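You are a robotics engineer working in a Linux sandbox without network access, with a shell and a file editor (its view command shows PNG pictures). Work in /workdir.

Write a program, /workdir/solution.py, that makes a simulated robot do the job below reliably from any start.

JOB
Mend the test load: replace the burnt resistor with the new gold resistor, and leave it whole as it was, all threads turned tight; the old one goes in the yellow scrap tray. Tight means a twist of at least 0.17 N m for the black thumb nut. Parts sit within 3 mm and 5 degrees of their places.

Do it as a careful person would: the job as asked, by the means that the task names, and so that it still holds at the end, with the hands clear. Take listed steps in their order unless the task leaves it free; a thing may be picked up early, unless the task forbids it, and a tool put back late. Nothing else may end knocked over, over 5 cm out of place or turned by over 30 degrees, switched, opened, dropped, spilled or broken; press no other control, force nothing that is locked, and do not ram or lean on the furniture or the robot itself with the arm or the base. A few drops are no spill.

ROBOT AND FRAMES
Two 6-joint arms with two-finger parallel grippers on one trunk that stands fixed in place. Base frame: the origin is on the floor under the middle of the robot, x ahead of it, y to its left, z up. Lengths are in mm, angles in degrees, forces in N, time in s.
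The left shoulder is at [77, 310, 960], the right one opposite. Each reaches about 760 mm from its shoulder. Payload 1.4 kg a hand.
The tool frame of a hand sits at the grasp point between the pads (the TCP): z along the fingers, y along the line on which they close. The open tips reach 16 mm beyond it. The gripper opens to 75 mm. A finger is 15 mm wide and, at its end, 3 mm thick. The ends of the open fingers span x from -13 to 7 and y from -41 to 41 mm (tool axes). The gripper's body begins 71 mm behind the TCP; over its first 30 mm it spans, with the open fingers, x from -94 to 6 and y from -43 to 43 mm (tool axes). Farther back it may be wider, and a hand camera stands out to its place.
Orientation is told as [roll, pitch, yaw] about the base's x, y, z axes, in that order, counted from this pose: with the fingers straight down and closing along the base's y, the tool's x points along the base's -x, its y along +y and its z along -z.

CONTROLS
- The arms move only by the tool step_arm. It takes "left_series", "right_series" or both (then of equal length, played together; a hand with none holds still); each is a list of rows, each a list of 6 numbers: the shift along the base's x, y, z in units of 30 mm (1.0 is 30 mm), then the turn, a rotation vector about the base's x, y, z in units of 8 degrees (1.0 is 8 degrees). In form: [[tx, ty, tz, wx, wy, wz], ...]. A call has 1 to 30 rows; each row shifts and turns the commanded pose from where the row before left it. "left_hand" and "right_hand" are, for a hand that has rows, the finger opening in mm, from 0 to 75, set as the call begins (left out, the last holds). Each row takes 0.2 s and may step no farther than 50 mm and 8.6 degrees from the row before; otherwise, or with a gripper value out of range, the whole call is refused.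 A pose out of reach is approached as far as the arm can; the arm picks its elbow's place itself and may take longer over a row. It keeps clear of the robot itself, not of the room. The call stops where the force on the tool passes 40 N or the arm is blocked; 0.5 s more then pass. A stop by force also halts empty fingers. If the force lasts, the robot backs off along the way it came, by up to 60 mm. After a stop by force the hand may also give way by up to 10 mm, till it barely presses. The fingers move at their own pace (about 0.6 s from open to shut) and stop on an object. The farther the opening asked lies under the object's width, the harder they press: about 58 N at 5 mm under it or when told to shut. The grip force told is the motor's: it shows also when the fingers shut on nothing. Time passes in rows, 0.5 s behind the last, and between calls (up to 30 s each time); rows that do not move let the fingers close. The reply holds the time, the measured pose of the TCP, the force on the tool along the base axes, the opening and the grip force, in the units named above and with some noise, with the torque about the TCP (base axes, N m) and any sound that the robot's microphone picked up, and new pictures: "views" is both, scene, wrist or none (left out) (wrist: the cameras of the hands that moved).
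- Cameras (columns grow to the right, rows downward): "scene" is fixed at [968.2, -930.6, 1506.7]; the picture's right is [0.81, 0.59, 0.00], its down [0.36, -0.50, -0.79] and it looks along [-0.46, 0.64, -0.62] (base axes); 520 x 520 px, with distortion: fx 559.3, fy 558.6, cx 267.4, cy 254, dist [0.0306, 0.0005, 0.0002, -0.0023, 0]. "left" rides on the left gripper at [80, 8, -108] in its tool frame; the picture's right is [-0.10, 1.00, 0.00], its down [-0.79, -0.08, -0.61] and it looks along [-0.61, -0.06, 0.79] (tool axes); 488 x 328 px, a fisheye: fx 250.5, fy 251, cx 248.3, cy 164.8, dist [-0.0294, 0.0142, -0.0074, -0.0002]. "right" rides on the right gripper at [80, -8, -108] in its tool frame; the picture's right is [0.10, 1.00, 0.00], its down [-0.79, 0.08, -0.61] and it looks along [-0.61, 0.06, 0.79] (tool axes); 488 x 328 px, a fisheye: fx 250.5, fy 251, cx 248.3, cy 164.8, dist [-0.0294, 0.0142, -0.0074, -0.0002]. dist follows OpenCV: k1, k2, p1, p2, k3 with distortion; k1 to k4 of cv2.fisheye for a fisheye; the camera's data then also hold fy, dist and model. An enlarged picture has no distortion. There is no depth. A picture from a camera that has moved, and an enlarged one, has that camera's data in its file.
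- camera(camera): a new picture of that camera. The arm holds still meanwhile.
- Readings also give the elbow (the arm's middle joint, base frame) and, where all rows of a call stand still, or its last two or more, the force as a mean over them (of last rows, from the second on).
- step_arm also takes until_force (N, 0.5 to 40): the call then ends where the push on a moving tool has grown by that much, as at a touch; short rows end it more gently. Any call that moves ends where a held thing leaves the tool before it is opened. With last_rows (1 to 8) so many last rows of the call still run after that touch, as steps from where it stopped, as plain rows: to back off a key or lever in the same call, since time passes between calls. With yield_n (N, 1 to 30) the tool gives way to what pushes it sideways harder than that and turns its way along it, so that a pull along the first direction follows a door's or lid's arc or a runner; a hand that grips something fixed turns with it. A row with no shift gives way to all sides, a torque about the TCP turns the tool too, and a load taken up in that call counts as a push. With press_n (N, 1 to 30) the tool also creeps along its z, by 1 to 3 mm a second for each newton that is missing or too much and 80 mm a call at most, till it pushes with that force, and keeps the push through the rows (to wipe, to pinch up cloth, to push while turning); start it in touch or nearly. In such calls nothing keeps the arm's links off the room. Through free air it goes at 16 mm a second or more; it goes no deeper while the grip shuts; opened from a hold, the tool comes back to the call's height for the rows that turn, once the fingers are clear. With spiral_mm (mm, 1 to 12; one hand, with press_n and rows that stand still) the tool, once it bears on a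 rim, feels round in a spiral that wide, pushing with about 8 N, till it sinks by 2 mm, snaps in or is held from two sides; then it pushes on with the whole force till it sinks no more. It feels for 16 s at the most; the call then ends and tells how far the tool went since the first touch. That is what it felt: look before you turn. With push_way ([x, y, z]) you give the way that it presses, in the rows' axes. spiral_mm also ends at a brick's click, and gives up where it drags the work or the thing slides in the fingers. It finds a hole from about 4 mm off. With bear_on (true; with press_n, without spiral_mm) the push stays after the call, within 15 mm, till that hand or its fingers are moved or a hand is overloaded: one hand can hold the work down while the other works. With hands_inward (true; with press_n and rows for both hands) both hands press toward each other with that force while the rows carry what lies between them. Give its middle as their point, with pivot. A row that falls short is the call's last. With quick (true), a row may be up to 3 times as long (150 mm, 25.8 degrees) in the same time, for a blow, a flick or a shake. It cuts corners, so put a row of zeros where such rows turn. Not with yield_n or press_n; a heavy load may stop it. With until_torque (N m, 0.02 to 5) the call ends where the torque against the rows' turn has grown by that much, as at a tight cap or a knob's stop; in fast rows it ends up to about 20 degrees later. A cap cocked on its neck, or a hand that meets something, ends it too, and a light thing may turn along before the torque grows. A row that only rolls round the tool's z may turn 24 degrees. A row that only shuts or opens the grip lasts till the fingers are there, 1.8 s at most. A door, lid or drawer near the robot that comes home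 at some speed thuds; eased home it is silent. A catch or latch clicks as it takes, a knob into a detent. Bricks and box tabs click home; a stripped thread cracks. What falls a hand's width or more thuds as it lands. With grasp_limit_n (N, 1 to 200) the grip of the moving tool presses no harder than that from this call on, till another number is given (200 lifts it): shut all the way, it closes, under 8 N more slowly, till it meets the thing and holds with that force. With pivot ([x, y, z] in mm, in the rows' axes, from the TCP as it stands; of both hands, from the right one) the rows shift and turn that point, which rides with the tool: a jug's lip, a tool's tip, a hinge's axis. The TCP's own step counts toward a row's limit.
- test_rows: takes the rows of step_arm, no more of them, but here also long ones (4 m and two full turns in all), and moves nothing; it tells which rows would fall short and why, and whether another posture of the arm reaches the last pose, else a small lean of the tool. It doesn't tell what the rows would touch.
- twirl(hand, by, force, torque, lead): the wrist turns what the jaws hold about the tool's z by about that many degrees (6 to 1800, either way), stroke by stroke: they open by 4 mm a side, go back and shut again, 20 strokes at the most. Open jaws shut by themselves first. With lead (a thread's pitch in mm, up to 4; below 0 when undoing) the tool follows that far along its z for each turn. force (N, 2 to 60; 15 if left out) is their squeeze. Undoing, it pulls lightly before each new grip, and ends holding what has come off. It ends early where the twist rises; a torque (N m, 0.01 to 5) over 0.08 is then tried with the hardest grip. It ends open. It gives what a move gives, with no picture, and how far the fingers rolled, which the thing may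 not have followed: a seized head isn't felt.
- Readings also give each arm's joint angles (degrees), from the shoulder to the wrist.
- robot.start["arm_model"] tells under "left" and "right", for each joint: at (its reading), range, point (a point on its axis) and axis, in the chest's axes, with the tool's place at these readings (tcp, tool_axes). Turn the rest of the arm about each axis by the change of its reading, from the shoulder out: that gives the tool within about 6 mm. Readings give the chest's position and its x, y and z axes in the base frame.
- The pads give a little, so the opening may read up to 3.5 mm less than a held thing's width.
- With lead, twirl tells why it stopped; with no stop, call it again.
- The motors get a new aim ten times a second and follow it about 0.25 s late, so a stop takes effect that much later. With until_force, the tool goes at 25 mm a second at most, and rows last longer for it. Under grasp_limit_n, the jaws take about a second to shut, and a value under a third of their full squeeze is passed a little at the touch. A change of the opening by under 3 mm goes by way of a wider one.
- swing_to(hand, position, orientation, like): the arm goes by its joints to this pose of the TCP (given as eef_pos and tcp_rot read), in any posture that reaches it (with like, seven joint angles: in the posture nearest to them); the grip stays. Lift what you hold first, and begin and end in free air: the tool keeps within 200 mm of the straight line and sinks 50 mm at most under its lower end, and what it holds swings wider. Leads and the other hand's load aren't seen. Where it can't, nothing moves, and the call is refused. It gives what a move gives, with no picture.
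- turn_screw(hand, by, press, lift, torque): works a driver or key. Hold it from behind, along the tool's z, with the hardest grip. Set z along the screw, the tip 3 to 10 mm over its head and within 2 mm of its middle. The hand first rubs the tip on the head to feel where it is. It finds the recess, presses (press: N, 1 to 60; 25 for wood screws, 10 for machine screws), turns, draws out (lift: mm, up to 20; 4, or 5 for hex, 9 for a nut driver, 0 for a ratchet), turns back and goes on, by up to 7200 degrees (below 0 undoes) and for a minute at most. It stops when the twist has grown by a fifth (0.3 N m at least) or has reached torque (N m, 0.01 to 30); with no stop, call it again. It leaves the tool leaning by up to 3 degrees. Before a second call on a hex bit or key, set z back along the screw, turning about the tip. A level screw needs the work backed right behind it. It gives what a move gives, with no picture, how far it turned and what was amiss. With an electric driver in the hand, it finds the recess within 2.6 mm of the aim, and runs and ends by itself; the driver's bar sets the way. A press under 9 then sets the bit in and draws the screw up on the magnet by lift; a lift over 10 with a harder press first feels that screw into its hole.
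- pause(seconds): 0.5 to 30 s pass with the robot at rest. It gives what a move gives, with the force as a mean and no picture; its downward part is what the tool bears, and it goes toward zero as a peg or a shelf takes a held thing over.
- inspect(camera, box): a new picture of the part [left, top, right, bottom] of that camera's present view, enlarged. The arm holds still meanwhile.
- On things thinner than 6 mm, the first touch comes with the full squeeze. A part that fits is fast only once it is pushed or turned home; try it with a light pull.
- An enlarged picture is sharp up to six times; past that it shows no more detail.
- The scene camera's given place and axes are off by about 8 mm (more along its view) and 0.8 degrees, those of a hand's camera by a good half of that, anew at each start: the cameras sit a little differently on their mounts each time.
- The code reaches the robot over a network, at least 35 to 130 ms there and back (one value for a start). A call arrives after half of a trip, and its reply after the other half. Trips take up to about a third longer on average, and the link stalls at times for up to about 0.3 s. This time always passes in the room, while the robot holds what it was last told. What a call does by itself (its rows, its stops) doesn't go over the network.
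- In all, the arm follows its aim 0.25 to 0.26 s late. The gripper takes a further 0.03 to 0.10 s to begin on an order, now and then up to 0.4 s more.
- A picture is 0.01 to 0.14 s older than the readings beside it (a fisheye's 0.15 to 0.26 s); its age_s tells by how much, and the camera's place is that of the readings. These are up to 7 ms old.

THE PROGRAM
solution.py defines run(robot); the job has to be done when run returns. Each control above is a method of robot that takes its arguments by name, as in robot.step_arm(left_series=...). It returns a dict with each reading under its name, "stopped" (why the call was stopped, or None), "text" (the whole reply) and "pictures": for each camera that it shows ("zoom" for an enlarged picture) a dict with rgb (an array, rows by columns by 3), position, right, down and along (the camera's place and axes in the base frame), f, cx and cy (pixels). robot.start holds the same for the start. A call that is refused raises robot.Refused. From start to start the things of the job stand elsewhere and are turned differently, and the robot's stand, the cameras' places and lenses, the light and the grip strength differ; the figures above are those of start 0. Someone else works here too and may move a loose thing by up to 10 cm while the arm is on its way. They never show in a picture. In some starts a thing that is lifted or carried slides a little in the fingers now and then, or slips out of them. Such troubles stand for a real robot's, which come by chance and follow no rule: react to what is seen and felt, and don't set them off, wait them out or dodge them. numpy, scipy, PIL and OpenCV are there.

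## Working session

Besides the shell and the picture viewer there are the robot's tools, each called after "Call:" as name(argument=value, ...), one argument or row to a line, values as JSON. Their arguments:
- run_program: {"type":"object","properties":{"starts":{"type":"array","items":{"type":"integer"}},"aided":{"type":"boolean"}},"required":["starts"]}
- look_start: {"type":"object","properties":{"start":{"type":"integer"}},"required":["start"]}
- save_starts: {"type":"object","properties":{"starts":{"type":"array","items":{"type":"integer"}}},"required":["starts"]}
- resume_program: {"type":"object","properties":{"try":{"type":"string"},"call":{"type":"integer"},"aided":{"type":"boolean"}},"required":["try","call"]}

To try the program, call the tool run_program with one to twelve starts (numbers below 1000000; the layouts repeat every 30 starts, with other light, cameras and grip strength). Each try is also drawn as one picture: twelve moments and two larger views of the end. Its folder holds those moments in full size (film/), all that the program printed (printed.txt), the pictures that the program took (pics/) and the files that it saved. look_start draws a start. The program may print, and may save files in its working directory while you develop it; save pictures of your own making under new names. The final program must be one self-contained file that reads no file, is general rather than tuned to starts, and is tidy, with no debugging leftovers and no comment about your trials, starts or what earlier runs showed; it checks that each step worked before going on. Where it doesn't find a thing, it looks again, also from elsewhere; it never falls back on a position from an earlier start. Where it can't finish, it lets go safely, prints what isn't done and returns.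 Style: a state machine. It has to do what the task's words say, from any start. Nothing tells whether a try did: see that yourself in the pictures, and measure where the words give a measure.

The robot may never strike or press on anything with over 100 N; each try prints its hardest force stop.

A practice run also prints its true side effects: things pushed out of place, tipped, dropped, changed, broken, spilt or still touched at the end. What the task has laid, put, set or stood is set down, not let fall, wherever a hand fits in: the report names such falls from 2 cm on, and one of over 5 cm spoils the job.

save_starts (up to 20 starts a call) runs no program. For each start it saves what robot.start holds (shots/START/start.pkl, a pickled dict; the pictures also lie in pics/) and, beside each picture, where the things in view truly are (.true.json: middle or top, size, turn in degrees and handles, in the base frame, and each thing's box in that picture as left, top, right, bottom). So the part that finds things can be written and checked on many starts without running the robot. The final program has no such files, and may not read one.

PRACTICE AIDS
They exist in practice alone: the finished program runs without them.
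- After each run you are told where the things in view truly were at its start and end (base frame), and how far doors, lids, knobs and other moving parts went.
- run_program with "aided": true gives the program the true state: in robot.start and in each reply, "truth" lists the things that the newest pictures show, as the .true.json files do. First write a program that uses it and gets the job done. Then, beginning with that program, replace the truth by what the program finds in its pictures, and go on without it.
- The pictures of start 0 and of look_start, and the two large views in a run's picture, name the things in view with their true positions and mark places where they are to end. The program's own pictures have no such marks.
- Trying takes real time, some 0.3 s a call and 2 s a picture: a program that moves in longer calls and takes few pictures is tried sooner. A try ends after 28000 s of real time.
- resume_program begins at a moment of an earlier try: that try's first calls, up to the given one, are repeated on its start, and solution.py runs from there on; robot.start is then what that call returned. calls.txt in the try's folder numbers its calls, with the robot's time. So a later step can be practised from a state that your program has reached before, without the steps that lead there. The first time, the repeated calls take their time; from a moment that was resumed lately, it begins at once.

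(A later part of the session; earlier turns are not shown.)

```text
truly, at the start (base frame, mm): black heat sink middle [460.0, 150.0, 844.0], turned -90.0 degrees; red vented cover middle [460.0, 150.0, 864.0], turned -90.0 degrees; gold resistor middle [460.0, 192.0, 826.0], turned -90.0 degrees; gold resistor middle [508.0, 359.0, 818.0], turned -86.0 degrees; gold resistor middle [460.0, 108.0, 826.0], turned -90.0 degrees; black thumb nut middle [460.0, 222.0, 863.0], turned -90.0 degrees; black thumb nut middle [460.0, 78.0, 863.0], turned -90.0 degrees; burnt resistor middle [460.0, 150.0, 826.0], turned -90.0 degrees; scrap tray top [460.0, -25.0, 812.0], turned -90.0 degrees; test load leaflet middle [428.0, -441.0, 933.0], turned -92.0 degrees; test load case middle [460.0, 150.0, 835.0], turned -90.0 degrees; teal kit board middle [450.0, 150.0, 806.0], turned -90.0 degrees; flux pen middle [576.0, -235.0, 806.0], turned -88.0 degrees; yellow scrap tray middle [460.0, -25.0, 821.0], turned -90.0 degrees; blue heat mat middle [650.0, -235.0, 801.0], turned -90.0 degrees; blue repair board middle [655.0, -235.0, 804.0], turned -90.0 degrees
truly, at the end (base frame, mm): black heat sink middle [455.0, 675.0, 808.0], turned 1.0 degrees; red vented cover middle [456.0, 542.0, 812.0], turned -91.0 degrees; gold resistor middle [460.0, 192.0, 826.0], turned -90.0 degrees; gold resistor middle [508.0, 359.0, 818.0], turned -86.0 degrees; gold resistor middle [460.0, 108.0, 826.0], turned -90.0 degrees; black thumb nut middle [460.0, 281.0, 815.0], turned 16.0 degrees; black thumb nut middle [506.0, 282.0, 815.0], turned -78.0 degrees; burnt resistor middle [319.0, -45.0, 809.0], turned 164.0 degrees; scrap tray top [460.0, -25.0, 812.0], turned -90.0 degrees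; test load case middle [460.0, 150.0, 835.0], turned -90.0 degrees; teal kit board middle [450.0, 150.0, 806.0], turned -90.0 degrees; test load leaflet middle [428.0, -441.0, 933.0], turned -92.0 degrees; yellow scrap tray middle [460.0, -25.0, 821.0], turned -90.0 degrees; coin cell marked C middle [615.0, 378.0, 802.0], turned 30.0 degrees; flux pen middle [576.0, -235.0, 806.0], turned -88.0 degrees; coin cell marked B middle [603.0, 414.0, 802.0], turned 30.0 degrees
truly, parts that move: BTN0 button slides from 0 (shut) to 1 (open) mm: -0 at the start, -0 to -0 on the way, -0 at the end; tester contact arm turns from -40 (shut) to 0 (open) degrees: -40 at the start, -40 to -40 on the way, -40 at the end; power source slide switch slides from 0 (shut) to 3 (open) mm: 0 at the start, 0 to 0 on the way, 0 at the end
Could not take off the cover: forced drop
Could not take off the cover: forced drop
Could not take out the heat sink: forced drop
Could not take out the heat sink: forced drop
Could not take out the heat sink: forced drop
Could not take out the heat sink: forced drop
Could not take out the heat sink: forced drop
Could not put the burnt resistor in the scrap tray: forced drop
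Could not put the burnt resistor in the scrap tray: there is no way to take hold of the burnt resistor
Could not put the burnt resistor in the scrap tray: the burnt resistor does not show where it should be
Could not put the burnt resistor in the scrap tray: the burnt resistor does not show where it should be
Could not put the burnt resistor in the scrap tray: the burnt resistor does not show where it should be
Could not put the burnt resistor in the scrap tray: the burnt resistor does not show where it should be
Could not put the burnt resistor in the scrap tray: the burnt resistor does not show where it should be
Could not put the burnt resistor in the scrap tray: the burnt resistor does not show where it should be
Not done: put the burnt resistor in the scrap tray; fit the new resistor; fit the heat sink; fit the cover; fit the left thumb nut; fit the right thumb nut; take the hand clear

start 3: the program ran to its end; ended at 642 s after 376 calls; force stops 0; side effects: none; picture: runs/016_start3/film.png
truly, at the start (base frame, mm): black heat sink middle [410.0, 100.0, 844.0], turned -90.0 degrees; red vented cover middle [410.0, 100.0, 864.0], turned -90.0 degrees; gold resistor middle [410.0, 142.0, 826.0], turned -90.0 degrees; gold resistor middle [323.0, 258.0, 818.0], turned 82.0 degrees; gold resistor middle [410.0, 58.0, 826.0], turned -90.0 degrees; black thumb nut middle [410.0, 172.0, 863.0], turned -90.0 degrees; black thumb nut middle [410.0, 28.0, 863.0], turned -90.0 degrees; burnt resistor middle [410.0, 100.0, 826.0], turned -90.0 degrees; scrap tray top [410.0, -75.0, 812.0], turned -90.0 degrees; test load case middle [410.0, 100.0, 835.0], turned -90.0 degrees; teal kit board middle [400.0, 100.0, 806.0], turned -90.0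 degrees; yellow scrap tray middle [410.0, -75.0, 821.0], turned -90.0 degrees; coin cell marked C middle [565.0, 328.0, 802.0], turned 30.0 degrees; flux pen middle [526.0, -286.0, 806.0], turned -88.0 degrees; coin cell marked B middle [553.0, 364.0, 802.0], turned 30.0 degrees; flux brush middle [581.0, -154.0, 806.0], turned -10.0 degrees
truly, at the end (base frame, mm): black heat sink middle [399.0, 218.0, 850.0], turned -83.0 degrees; red vented cover middle [369.0, 514.0, 812.0], turned -90.0 degrees; gold resistor middle [410.0, 142.0, 826.0], turned -90.0 degrees; gold resistor middle [323.0, 258.0, 818.0], turned 82.0 degrees; gold resistor middle [410.0, 58.0, 826.0], turned -90.0 degrees; black thumb nut middle [458.0, 233.0, 815.0], turned -74.0 degrees; burnt resistor middle [410.0, 100.0, 826.0], turned -90.0 degrees; scrap tray top [410.0, -75.0, 812.0], turned -90.0 degrees; tester contact arm middle [600.0, 544.0, 834.0], turned to -40.0 degrees (shut -40.0, open 0.0); coin cell tester middle [590.0, 520.0, 811.0], turned -90.0 degrees; memory stick middle [697.0, 554.0, 804.0], turned -11.0 degrees; LOG key middle [778.0, 651.0, 840.0], slid to -0.0 (shut 0.0, open 2.0); PING key middle [778.0, 685.0, 840.0], slid to -0.0 (shut 0.0, open 2.0); METER key middle [778.0, 617.0, 840.0], slid to -0.0 (shut 0.0, open 2.0); FLASH key middle [778.0, 583.0, 840.0], slid to -0.0 (shut 0.0, open 2.0); SAVE key middle [778.0, 549.0, 840.0], slid to -0.0 (shut 0.0, open 2.0)
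truly, parts that move: power source slide switch slides from 0 (shut) to 3 (open) mm: 0 at the start, 0 to 0 on the way, 0 at the end; tester contact arm turns from -40 (shut) to 0 (open) degrees: -40 at the start, -40 to -40 on the way, -40 at the end; LOG key slides from 0 (shut) to 2 (open) mm: -0 at the start, -0 to -0 on the way, -0 at the end; METER key slides from 0 (shut) to 2 (open) mm: -0 at the start, -0 to -0 on the way, -0 at the end; PING key slides from 0 (shut) to 2 (open) mm: -0 at the start, -0 to -0 on the way, -0 at the end; FLASH key slides from 0 (shut) to 2 (open) mm: -0 at the start, -0 to -0 on the way, -0 at the end; SAVE key slides from 0 (shut) to 2 (open) mm: -0 at the start, -0 to -0 on the way, -0 at the end
Could not take out the heat sink: forced drop
Could not take out the heat sink: forced drop
Could not take out the heat sink: the heat sink does not show where it should be
Could not take out the heat sink: the heat sink does not show where it should be
Could not take out the heat sink: the fingers do not hold the heat sink
Could not take out the heat sink: the heat sink does not show where it should be
Could not take out the heat sink: the heat sink does not show where it should be
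Could not take out the heat sink: the heat sink does not show where it should be
Could not take out the heat sink: the heat sink does not show where it should be
Not done: take out the heat sink; read the labels; put the burnt resistor in the scrap tray; fit the new resistor; fit the heat sink; fit the cover; fit the left thumb nut; fit the right thumb nut; take the hand clear

start 22: the program ran to its end; ended at 917 s after 535 calls; force stops 0; side effects: none; picture: runs/016_start22/film.png
truly, at the start (base frame, mm): black heat sink middle [410.0, 150.0, 844.0], turned -90.0 degrees; red vented cover middle [410.0, 150.0, 864.0], turned -90.0 degrees; gold resistor middle [410.0, 192.0, 826.0], turned -90.0 degrees; gold resistor middle [433.0, 295.0, 818.0], turned 89.0 degrees; gold resistor middle [410.0, 108.0, 826.0], turned -90.0 degrees; black thumb nut middle [410.0, 222.0, 863.0], turned -90.0 degrees; black thumb nut middle [410.0, 78.0, 863.0], turned -90.0 degrees; burnt resistor middle [410.0, 150.0, 826.0], turned -90.0 degrees; scrap tray top [410.0, -25.0, 812.0], turned -90.0 degrees; test load leaflet middle [387.0, -382.0, 933.0], turned -89.0 degrees; test load case middle [410.0, 150.0, 835.0], turned -90.0 degrees; teal kit board middle [400.0, 150.0, 806.0], turned -90.0 degrees; yellow scrap tray middle [410.0, -25.0, 821.0], turned -90.0 degrees; coin cell marked C middle [565.0, 378.0, 802.0], turned 30.0 degrees; coin cell marked B middle [553.0, 414.0, 802.0], turned 30.0 degrees; flux pen middle [526.0, -235.0, 806.0], turned -88.0 degrees
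truly, at the end (base frame, mm): black heat sink middle [409.0, 429.0, 808.0], turned 0.0 degrees; red vented cover middle [409.0, 564.0, 812.0], turned -90.0 degrees; gold resistor middle [410.0, 192.0, 826.0], turned -90.0 degrees; gold resistor middle [415.0, 130.0, 829.0], turned 90.0 degrees; gold resistor middle [410.0, 108.0, 826.0], turned -90.0 degrees; black thumb nut middle [372.0, 283.0, 815.0], turned 24.0 degrees; black thumb nut middle [383.0, 330.0, 815.0], turned 41.0 degrees; burnt resistor middle [429.0, -18.0, 822.0], turned 57.0 degrees; scrap tray top [411.0, -27.0, 812.0], turned -90.0 degrees; coin cell marked C middle [565.0, 378.0, 802.0], turned 30.0 degrees; coin cell marked B middle [553.0, 414.0, 802.0], turned 30.0 degrees; coin cell marked A middle [565.0, 450.0, 802.0], turned 30.0 degrees; test load case middle [410.0, 150.0, 835.0], turned -90.0 degrees; teal kit board middle [400.0, 150.0, 806.0], turned -90.0 degrees; test load leaflet middle [387.0, -382.0, 933.0], turned -89.0 degrees; bronze pocket drive middle [670.0, 440.0, 804.0], turned -78.0 degrees
truly, parts that move: power source slide switch slides from 0 (shut) to 3 (open) mm: 0 at the start, 0 to 0 on the way, 0 at the end; tester contact arm turns from -40 (shut) to 0 (open) degrees: -40 at the start, -40 to -40 on the way, -40 at the end; BTN1 button slides from 0 (shut) to 1 (open) mm: -0 at the start, -0 to -0 on the way, -0 at the end; BTN0 button slides from 0 (shut) to 1 (open) mm: -0 at the start, -0 to -0 on the way, -0 at the end
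Could not put the burnt resistor in the scrap tray: forced drop
Could not fit the new resistor: forced drop
Could not fit the new resistor: the new resistor does not show where it should be
Could not fit the new resistor: the new resistor does not show where it should be
Could not fit the new resistor: a pose on the way is out of reach
Could not fit the new resistor: the fingers do not hold the new resistor
Could not fit the new resistor: the new resistor does not show where it should be
Could not fit the new resistor: the fingers do not hold the new resistor
Not done: fit the new resistor; fit the heat sink; fit the cover; fit the left thumb nut; fit the right thumb nut; take the hand clear

start 10: the program ran to its end; ended at 1042 s after 586 calls; force stops 0; side effects: none; picture: runs/016_start10/film.png
truly, at the start (base frame, mm): black heat sink middle [360.0, 100.0, 844.0], turned -90.0 degrees; red vented cover middle [360.0, 100.0, 864.0], turned -90.0 degrees; gold resistor middle [360.0, 142.0, 826.0], turned -90.0 degrees; gold resistor middle [288.0, 320.0, 818.0], turned -78.0 degrees; black thumb nut middle [360.0, 172.0, 863.0], turned -90.0 degrees; black thumb nut middle [360.0, 28.0, 863.0], turned -90.0 degrees; burnt resistor middle [360.0, 100.0, 826.0], turned -90.0 degrees; scrap tray top [360.0, -75.0, 812.0], turned -90.0 degrees; flux pen middle [476.0, -285.0, 806.0], turned -88.0 degrees; blue heat mat middle [550.0, -285.0, 801.0], turned -90.0 degrees; blue repair board middle [555.0, -285.0, 804.0], turned -90.0 degrees; flux brush middle [531.0, -153.0, 806.0], turned -10.0 degrees; clogged fume filter middle [680.0, -272.0, 882.0], turned -90.0 degrees; soldering iron cord middle [608.0, -453.0, 807.0]; fume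 fan middle [700.0, -272.0, 869.0], turned -90.0 degrees; alcohol dispenser middle [640.0, -135.0, 842.0], turned -90.0 degrees
truly, at the end (base frame, mm): black heat sink middle [363.0, 379.0, 808.0], turned 0.0 degrees; red vented cover middle [361.0, 515.0, 812.0], turned -90.0 degrees; gold resistor middle [360.0, 142.0, 826.0], turned -90.0 degrees; gold resistor middle [281.0, 275.0, 818.0], turned -90.0 degrees; gold resistor middle [360.0, 58.0, 826.0], turned -90.0 degrees; black thumb nut middle [360.0, 230.0, 815.0], turned 11.0 degrees; black thumb nut middle [408.0, 231.0, 815.0], turned 25.0 degrees; burnt resistor middle [362.0, -80.0, 822.0], turned -135.0 degrees; scrap tray top [360.0, -75.0, 812.0], turned -90.0 degrees; flux pen middle [476.0, -285.0, 806.0], turned -88.0 degrees; blue heat mat middle [550.0, -285.0, 801.0], turned -90.0 degrees; blue repair board middle [555.0, -285.0, 804.0], turned -90.0 degrees; flux brush middle [531.0, -153.0, 806.0], turned -10.0 degrees; clogged fume filter middle [680.0, -272.0, 882.0], turned -90.0 degrees; soldering iron cord middle [608.0, -453.0, 807.0]; fume fan middle [700.0, -272.0, 869.0], turned -90.0 degrees
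truly, parts that move: fume fan switch turns from -12 (shut) to 12 (open) degrees: -12 at the start, -12 to -12 on the way, -12 at the end; tester contact arm turns from -40 (shut) to 0 (open) degrees: -40 at the start, -40 to -40 on the way, -40 at the end
Could not fit the new resistor: forced drop
Could not fit the new resistor: the fingers met something
Could not fit the new resistor: the fingers met something
Could not fit the new resistor: the fingers met something
Could not fit the new resistor: the fingers met something
Not done: fit the new resistor; fit the heat sink; fit the cover; fit the left thumb nut; fit the right thumb nut; take the hand clear

start 28: the program ran to its end; ended at 621 s after 397 calls; force stops 0; side effects: none; picture: runs/016_start28/film.png
truly, at the start (base frame, mm): black heat sink middle [460.0, 50.0, 844.0], turned -90.0 degrees; red vented cover middle [460.0, 50.0, 864.0], turned -90.0 degrees; gold resistor middle [460.0, 92.0, 826.0], turned -90.0 degrees; gold resistor middle [373.0, -40.0, 818.0], turned 178.0 degrees; gold resistor middle [460.0, 8.0, 826.0], turned -90.0 degrees; black thumb nut middle [460.0, 122.0, 863.0], turned -90.0 degrees; black thumb nut middle [460.0, -22.0, 863.0], turned -90.0 degrees; burnt resistor middle [460.0, 50.0, 826.0], turned -90.0 degrees; scrap tray top [460.0, -125.0, 812.0], turned -90.0 degrees; test load leaflet middle [429.0, -474.0, 933.0], turned -91.0 degrees; yellow scrap tray middle [460.0, -125.0, 821.0], turned -90.0 degrees; flux pen middle [576.0, -335.0, 806.0], turned -88.0 degrees; test load case middle [460.0, 50.0, 835.0], turned -90.0 degrees; teal kit board middle [450.0, 50.0, 806.0], turned -90.0 degrees; blue heat mat middle [650.0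, -335.0, 801.0], turned -90.0 degrees; flux brush middle [631.0, -203.0, 806.0], turned -10.0 degrees
truly, at the end (base frame, mm): black heat sink middle [458.0, 328.0, 808.0], turned 0.0 degrees; red vented cover middle [459.0, 462.0, 812.0], turned -90.0 degrees; gold resistor middle [460.0, 92.0, 826.0], turned -90.0 degrees; gold resistor middle [447.0, 69.0, 829.0], turned 91.0 degrees; gold resistor middle [460.0, 8.0, 826.0], turned -90.0 degrees; black thumb nut middle [460.0, 181.0, 815.0], turned 11.0 degrees; black thumb nut middle [410.0, 182.0, 815.0], turned -15.0 degrees; burnt resistor middle [458.0, -130.0, 822.0], turned -135.0 degrees; scrap tray top [460.0, -125.0, 812.0], turned -90.0 degrees; test load leaflet middle [429.0, -474.0, 933.0], turned -91.0 degrees; yellow scrap tray middle [460.0, -125.0, 821.0], turned -90.0 degrees; flux pen middle [576.0, -335.0, 806.0], turned -88.0 degrees; test load case middle [460.0, 50.0, 835.0], turned -90.0 degrees; teal kit board middle [450.0, 50.0, 806.0], turned -90.0 degrees; blue heat mat middle [650.0, -335.0, 801.0], turned -90.0 degrees; flux brush middle [631.0, -203.0, 806.0], turned -10.0 degrees
truly, parts that move: power source slide switch slides from 0 (shut) to 3 (open) mm: 0 at the start, 0 to 0 on the way, 0 at the end; tester contact arm turns from -40 (shut) to 0 (open) degrees: -40 at the start, -40 to -40 on the way, -40 at the end
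Could not fit the new resistor: forced drop
Could not fit the new resistor: there is no way to take hold of the new resistor
Could not fit the new resistor: there is no way to take hold of the new resistor
Could not fit the new resistor: there is no way to take hold of the new resistor
Could not fit the new resistor: there is no way to take hold of the new resistor
Could not fit the new resistor: there is no way to take hold of the new resistor
Could not fit the new resistor: there is no way to take hold of the new resistor
Could not fit the new resistor: there is no way to take hold of the new resistor
Not done: fit the new resistor; fit the heat sink; fit the cover; fit the left thumb nut; fit the right thumb nut; take the hand clear

start 29: the program ran to its end; ended at 1502 s after 1064 calls; force stops 0; side effects: ld sink is still touched; picture: runs/016_start29/film.png
truly, at the start (base frame, mm): black heat sink middle [360.0, 150.0, 844.0], turned -90.0 degrees; red vented cover middle [360.0, 150.0, 864.0], turned -90.0 degrees; gold resistor middle [360.0, 192.0, 826.0], turned -90.0 degrees; gold resistor middle [312.0, 284.0, 818.0], turned 74.0 degrees; gold resistor middle [360.0, 108.0, 826.0], turned -90.0 degrees; black thumb nut middle [360.0, 222.0, 863.0], turned -90.0 degrees; black thumb nut middle [360.0, 78.0, 863.0], turned -90.0 degrees; burnt resistor middle [360.0, 150.0, 826.0], turned -90.0 degrees; scrap tray top [360.0, -25.0, 812.0], turned -90.0 degrees; flux pen middle [476.0, -235.0, 806.0], turned -88.0 degrees; blue heat mat middle [550.0, -235.0, 801.0], turned -90.0 degrees; blue repair board middle [555.0, -235.0, 804.0], turned -90.0 degrees; soldering iron cord middle [608.0, -403.0, 807.0]; clogged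 fume filter middle [680.0, -222.0, 882.0], turned -90.0 degrees; flux brush middle [531.0, -103.0, 806.0], turned -10.0 degrees; test load leaflet middle [343.0, -432.0, 933.0], turned -89.0 degrees
truly, at the end (base frame, mm): black heat sink middle [359.0, 426.0, 836.0], turned 0.0 degrees; red vented cover middle [358.0, 567.0, 812.0], turned -90.0 degrees; gold resistor middle [360.0, 192.0, 826.0], turned -90.0 degrees; gold resistor middle [360.0, 150.0, 826.0], turned -90.0 degrees; gold resistor middle [360.0, 108.0, 826.0], turned -90.0 degrees; black thumb nut middle [380.0, 280.0, 815.0], turned 17.0 degrees; black thumb nut middle [353.0, 323.0, 815.0], turned 38.0 degrees; burnt resistor middle [362.0, -27.0, 822.0], turned -134.0 degrees; scrap tray top [360.0, -25.0, 812.0], turned -90.0 degrees; flux pen middle [476.0, -235.0, 806.0], turned -88.0 degrees; blue heat mat middle [550.0, -235.0, 801.0], turned -90.0 degrees; blue repair board middle [555.0, -235.0, 804.0], turned -90.0 degrees; coin cell marked B middle [503.0, 414.0, 802.0], turned 30.0 degrees; coin cell marked A middle [515.0, 450.0, 802.0], turned 30.0 degrees; soldering iron cord middle [608.0, -403.0, 807.0]; coin cell marked C middle [515.0, 378.0, 802.0], turned 30.0 degrees
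truly, parts that move: tester contact arm turns from -40 (shut) to 0 (open) degrees: -40 at the start, -40 to -40 on the way, -40 at the end; fume fan switch turns from -12 (shut) to 12 (open) degrees: -12 at the start, -12 to -12 on the way, -12 at the end
Could not fit the heat sink: forced drop
Could not fit the heat sink: there is no way to take hold of the heat sink
Could not fit the heat sink: forced drop
Could not fit the heat sink: forced drop
Could not fit the heat sink: forced drop
Could not fit the heat sink: forced drop
Could not fit the heat sink: forced drop
CRASH , line 1815, in f
    if DBG.get('clock',0)>CAP or _os.path.exists('/workdir/tmp/ABORT') or _os.path.exists('ABORT'): raise RuntimeError('aborted')
                                                                                                    ^^^^^^^^^^^^^^^^^^^^^^^^^^^^^
RuntimeError: aborted

start 2: the program ran to its end; ended at 1010 s after 640 calls; force stops 0; side effects: none; picture: runs/016_start2/film.png
truly, at the start (base frame, mm): black heat sink middle [410.0, 0.0, 844.0], turned -90.0 degrees; red vented cover middle [410.0, 0.0, 864.0], turned -90.0 degrees; gold resistor middle [410.0, 42.0, 826.0], turned -90.0 degrees; gold resistor middle [365.0, 167.0, 818.0], turned 99.0 degrees; gold resistor middle [410.0, -42.0, 826.0], turned -90.0 degrees; black thumb nut middle [410.0, 72.0, 863.0], turned -90.0 degrees; black thumb nut middle [410.0, -72.0, 863.0], turned -90.0 degrees; scrap tray top [410.0, -175.0, 812.0], turned -90.0 degrees; yellow scrap tray middle [410.0, -175.0, 821.0], turned -90.0 degrees; test load case middle [410.0, 0.0, 835.0], turned -90.0 degrees; teal kit board middle [400.0, 0.0, 806.0], turned -90.0 degrees; tester contact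 arm middle [600.0, 444.0, 834.0], turned to -40.0 degrees (shut -40.0, open 0.0); coin cell tester middle [590.0, 420.0, 811.0], turned -90.0 degrees; coin cell marked A middle [565.0, 300.0, 802.0], turned 30.0 degrees; coin cell marked B middle [553.0, 264.0, 802.0], turned 30.0 degrees; coin cell marked C middle [565.0, 228.0, 802.0], turned 30.0 degrees
truly, at the end (base frame, mm): black heat sink middle [410.0, 278.0, 808.0], turned 0.0 degrees; red vented cover middle [407.0, 518.0, 812.0], turned 0.0 degrees; gold resistor middle [410.0, 42.0, 826.0], turned -90.0 degrees; gold resistor middle [363.0, 118.0, 836.0], turned 23.0 degrees; gold resistor middle [410.0, -42.0, 826.0], turned -90.0 degrees; black thumb nut middle [415.0, 130.0, 815.0], turned 3.0 degrees; black thumb nut middle [463.0, 131.0, 815.0], turned 23.0 degrees; burnt resistor middle [410.0, -180.0, 822.0], turned -150.0 degrees; scrap tray top [410.0, -175.0, 812.0], turned -90.0 degrees; test load case middle [410.0, 0.0, 835.0], turned -90.0 degrees; teal kit board middle [400.0, 0.0, 806.0], turned -90.0 degrees; yellow scrap tray middle [410.0, -175.0, 821.0], turned -90.0 degrees; coin cell marked C middle [565.0, 228.0, 802.0], turned 30.0 degrees; coin cell marked B middle [553.0, 264.0, 802.0], turned 30.0 degrees; coin cell marked A middle [565.0, 300.0, 802.0], turned 30.0 degrees; test load leaflet middle [389.0, -589.0, 933.0], turned -88.0 degrees
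truly, parts that move: tester contact arm turns from -40 (shut) to 0 (open) degrees: -40 at the start, -40 to -40 on the way, -40 at the end; power source slide switch slides from 0 (shut) to 3 (open) mm: 0 at the start, 0 to 0 on the way, 0 at the end; BTN1 button slides from 0 (shut) to 1 (open) mm: -0 at the start, -0 to -0 on the way, -0 at the end; BTN0 button slides from 0 (shut) to 1 (open) mm: -0 at the start, -0 to -0 on the way, -0 at the end
Could not take off the cover: forced drop
Could not take off the cover: forced drop
Could not take off the cover: forced drop
Could not fit the new resistor: forced drop
Could not fit the new resistor: there is no way to take hold of the new resistor
Could not fit the new resistor: there is no way to take hold of the new resistor
Could not fit the new resistor: there is no way to take hold of the new resistor
Could not fit the new resistor: there is no way to take hold of the new resistor
Could not fit the new resistor: there is no way to take hold of the new resistor
Could not fit the new resistor: the new resistor does not show where it should be
Could not fit the new resistor: the new resistor does not show where it should be
Not done: fit the new resistor; fit the heat sink; fit the cover; fit the left thumb nut; fit the right thumb nut; take the hand clear

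start 16: the program ran to its end; ended at 832 s after 535 calls; force stops 0; side effects: none; picture: runs/016_start16/film.png
truly, at the start (base frame, mm): black heat sink middle [510.0, 150.0, 844.0], turned -90.0 degrees; red vented cover middle [510.0, 150.0, 864.0], turned -90.0 degrees; gold resistor middle [510.0, 192.0, 826.0], turned -90.0 degrees; gold resistor middle [604.0, 119.0, 815.0], turned -53.0 degrees; gold resistor middle [510.0, 108.0, 826.0], turned -90.0 degrees; black thumb nut middle [510.0, 222.0, 863.0], turned -90.0 degrees; black thumb nut middle [510.0, 78.0, 863.0], turned -90.0 degrees; burnt resistor middle [510.0, 150.0, 826.0], turned -90.0 degrees; scrap tray top [510.0, -25.0, 812.0], turned -90.0 degrees; test load leaflet middle [504.0, -429.0, 933.0], turned -90.0 degrees; test load case middle [510.0, 150.0, 835.0], turned -90.0 degrees; teal kit board middle [500.0, 150.0, 806.0], turned -90.0 degrees; flux pen middle [626.0, -235.0, 806.0], turned -88.0 degrees; yellow scrap tray middle [510.0, -25.0, 821.0], turned -90.0 degrees; blue heat mat middle [700.0, -235.0, 801.0], turned -90.0 degrees; blue repair board middle [705.0, -235.0, 804.0], turned -90.0 degrees
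truly, at the end (base frame, mm): black heat sink middle [570.0, 188.0, 837.0], turned -29.0 degrees; red vented cover middle [507.0, 564.0, 812.0], turned -90.0 degrees; gold resistor middle [510.0, 192.0, 826.0], turned -90.0 degrees; gold resistor middle [510.0, 150.0, 826.0], turned -90.0 degrees; gold resistor middle [510.0, 108.0, 826.0], turned -90.0 degrees; black thumb nut middle [508.0, 283.0, 815.0], turned -95.0 degrees; black thumb nut middle [558.0, 284.0, 815.0], turned -16.0 degrees; burnt resistor middle [512.0, -28.0, 822.0], turned -135.0 degrees; scrap tray top [510.0, -25.0, 812.0], turned -90.0 degrees; test load case middle [510.0, 150.0, 835.0], turned -90.0 degrees; teal kit board middle [500.0, 150.0, 806.0], turned -90.0 degrees; test load leaflet middle [504.0, -429.0, 933.0], turned -90.0 degrees; yellow scrap tray middle [510.0, -25.0, 821.0], turned -90.0 degrees; coin cell marked C middle [665.0, 378.0, 802.0], turned 30.0 degrees; dark red radio development board middle [798.0, 155.0, 808.0], turned 2.0 degrees; mini USB plug middle [796.0, 224.0, 811.0], turned -178.0 degrees
truly, parts that move: tester contact arm turns from -40 (shut) to 0 (open) degrees: -40 at the start, -40 to -40 on the way, -40 at the end; power source slide switch slides from 0 (shut) to 3 (open) mm: 0 at the start, 0 to 0 on the way, 0 at the end; BTN0 button slides from 0 (shut) to 1 (open) mm: -0 at the start, -0 to -0 on the way, -0 at the end; development board RESET button slides from 0 (shut) to 1 (open) mm: -0 at the start, -0 to -0 on the way, -0 at the end
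Could not fit the heat sink: forced drop
Could not fit the heat sink: forced drop
Could not fit the heat sink: there is no way to take hold of the heat sink
Could not fit the heat sink: there is no way to take hold of the heat sink
Could not fit the heat sink: there is no way to take hold of the heat sink
Could not fit the heat sink: there is no way to take hold of the heat sink
Could not fit the heat sink: there is no way to take hold of the heat sink
Could not fit the heat sink: the arm did not get where it was sent
Could not fit the heat sink: the arm did not get where it was sent
Not done: fit the heat sink; fit the cover; fit the left thumb nut; fit the right thumb nut; take the hand clear

start 18: the program ran to its end; ended at 1502 s after 779 calls; force stops 0; side effects: none; picture: runs/016_start18/film.png
truly, at the start (base frame, mm): black heat sink middle [510.0, 100.0, 844.0], turned -90.0 degrees; red vented cover middle [510.0, 100.0, 864.0], turned -90.0 degrees; gold resistor middle [510.0, 142.0, 826.0], turned -90.0 degrees; gold resistor middle [513.0, 357.0, 809.0], turned 142.0 degrees; black thumb nut middle [510.0, 172.0, 863.0], turned -90.0 degrees; black thumb nut middle [510.0, 28.0, 863.0], turned -90.0 degrees; burnt resistor middle [510.0, 100.0, 826.0], turned -90.0 degrees; scrap tray top [510.0, -75.0, 812.0], turned -90.0 degrees; yellow scrap tray middle [510.0, -75.0, 821.0], turned -90.0 degrees; test load case middle [510.0, 100.0, 835.0], turned -90.0 degrees; teal kit board middle [500.0, 100.0, 806.0], turned -90.0 degrees
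truly, at the end (base frame, mm): black heat sink middle [508.0, 378.0, 808.0], turned 0.0 degrees; red vented cover middle [510.0, 511.0, 812.0], turned -90.0 degrees; gold resistor middle [510.0, 141.0, 826.0], turned -90.0 degrees; gold resistor middle [476.0, 297.0, 817.0], turned -95.0 degrees; gold resistor middle [510.0, 57.0, 826.0], turned -90.0 degrees; black thumb nut middle [509.0, 230.0, 815.0], turned -103.0 degrees; black thumb nut middle [558.0, 229.0, 815.0], turned -12.0 degrees; burnt resistor middle [512.0, -78.0, 822.0], turned -135.0 degrees; scrap tray top [510.0, -75.0, 812.0], turned -90.0 degrees; coin cell marked B middle [653.0, 364.0, 802.0], turned 30.0 degrees; test load case middle [510.0, 99.0, 835.0], turned -90.0 degrees; coin cell marked C middle [665.0, 328.0, 802.0], turned 30.0 degrees; teal kit board middle [500.0, 100.0, 806.0], turned -90.0 degrees; coin cell marked A middle [665.0, 400.0, 802.0], turned 30.0 degrees; bronze pocket drive middle [770.0, 390.0, 804.0], turned -78.0 degrees; coin cell tester middle [690.0, 520.0, 811.0], turned -90.0 degrees
truly, parts that move: tester contact arm turns from -40 (shut) to 0 (open) degrees: -40 at the start, -40 to -40 on the way, -40 at the end; power source slide switch slides from 0 (shut) to 3 (open) mm: 0 at the start, 0 to 0 on the way, 0 at the end; BTN1 button slides from 0 (shut) to 1 (open) mm: -0 at the start, -0 to -0 on the way, -0 at the end; coin cell clip spring slides from 0 (shut) to 1 (open) mm: -0 at the start, -0 to -0 on the way, -0 at the end; development board RESET button slides from 0 (shut) to 1 (open) mm: -0 at the start, -0 to -0 on the way, -0 at the end
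Could not find the new resistor and lay it face up: the new resistor does not show where it should be
Could not fit the new resistor: forced drop
Could not fit the new resistor: forced drop
Could not fit the new resistor: the fingers met something
Could not fit the new resistor: the fingers met something
CRASH , line 1815, in f
    if DBG.get('clock',0)>CAP or _os.path.exists('/workdir/tmp/ABORT') or _os.path.exists('ABORT'): raise RuntimeError('aborted')
                                                                                                    ^^^^^^^^^^^^^^^^^^^^^^^^^^^^^
RuntimeError: aborted
```

```bash
cd /workdir; ls; wc -l src/*.py; ls runs | tail -30
```

```text
dev
old
pics
runs
shots
solution.py
src
start0
tab.py
tmp
   88 src/a_geom.py
  129 src/b_shapes.py
   54 src/c_parts.py
  163 src/d_view.py
  146 src/e_chain.py
  199 src/f_arm.py
  460 src/g_bench.py
   89 src/h_swing.py
  474 src/i_job.py
 1802 total
014_start25
014_start29
014_start3
014_start4
014_start7
014_start9
015_start0
015_start1
015_start10
015_start13
015_start16
015_start18
015_start24
015_start25
015_start4
015_start7
015_start8
015_start9
016_start0
016_start10
016_start14
016_start16
016_start18
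016_start2
016_start22
016_start28
016_start29
016_start3
016_start5
016_start6
```

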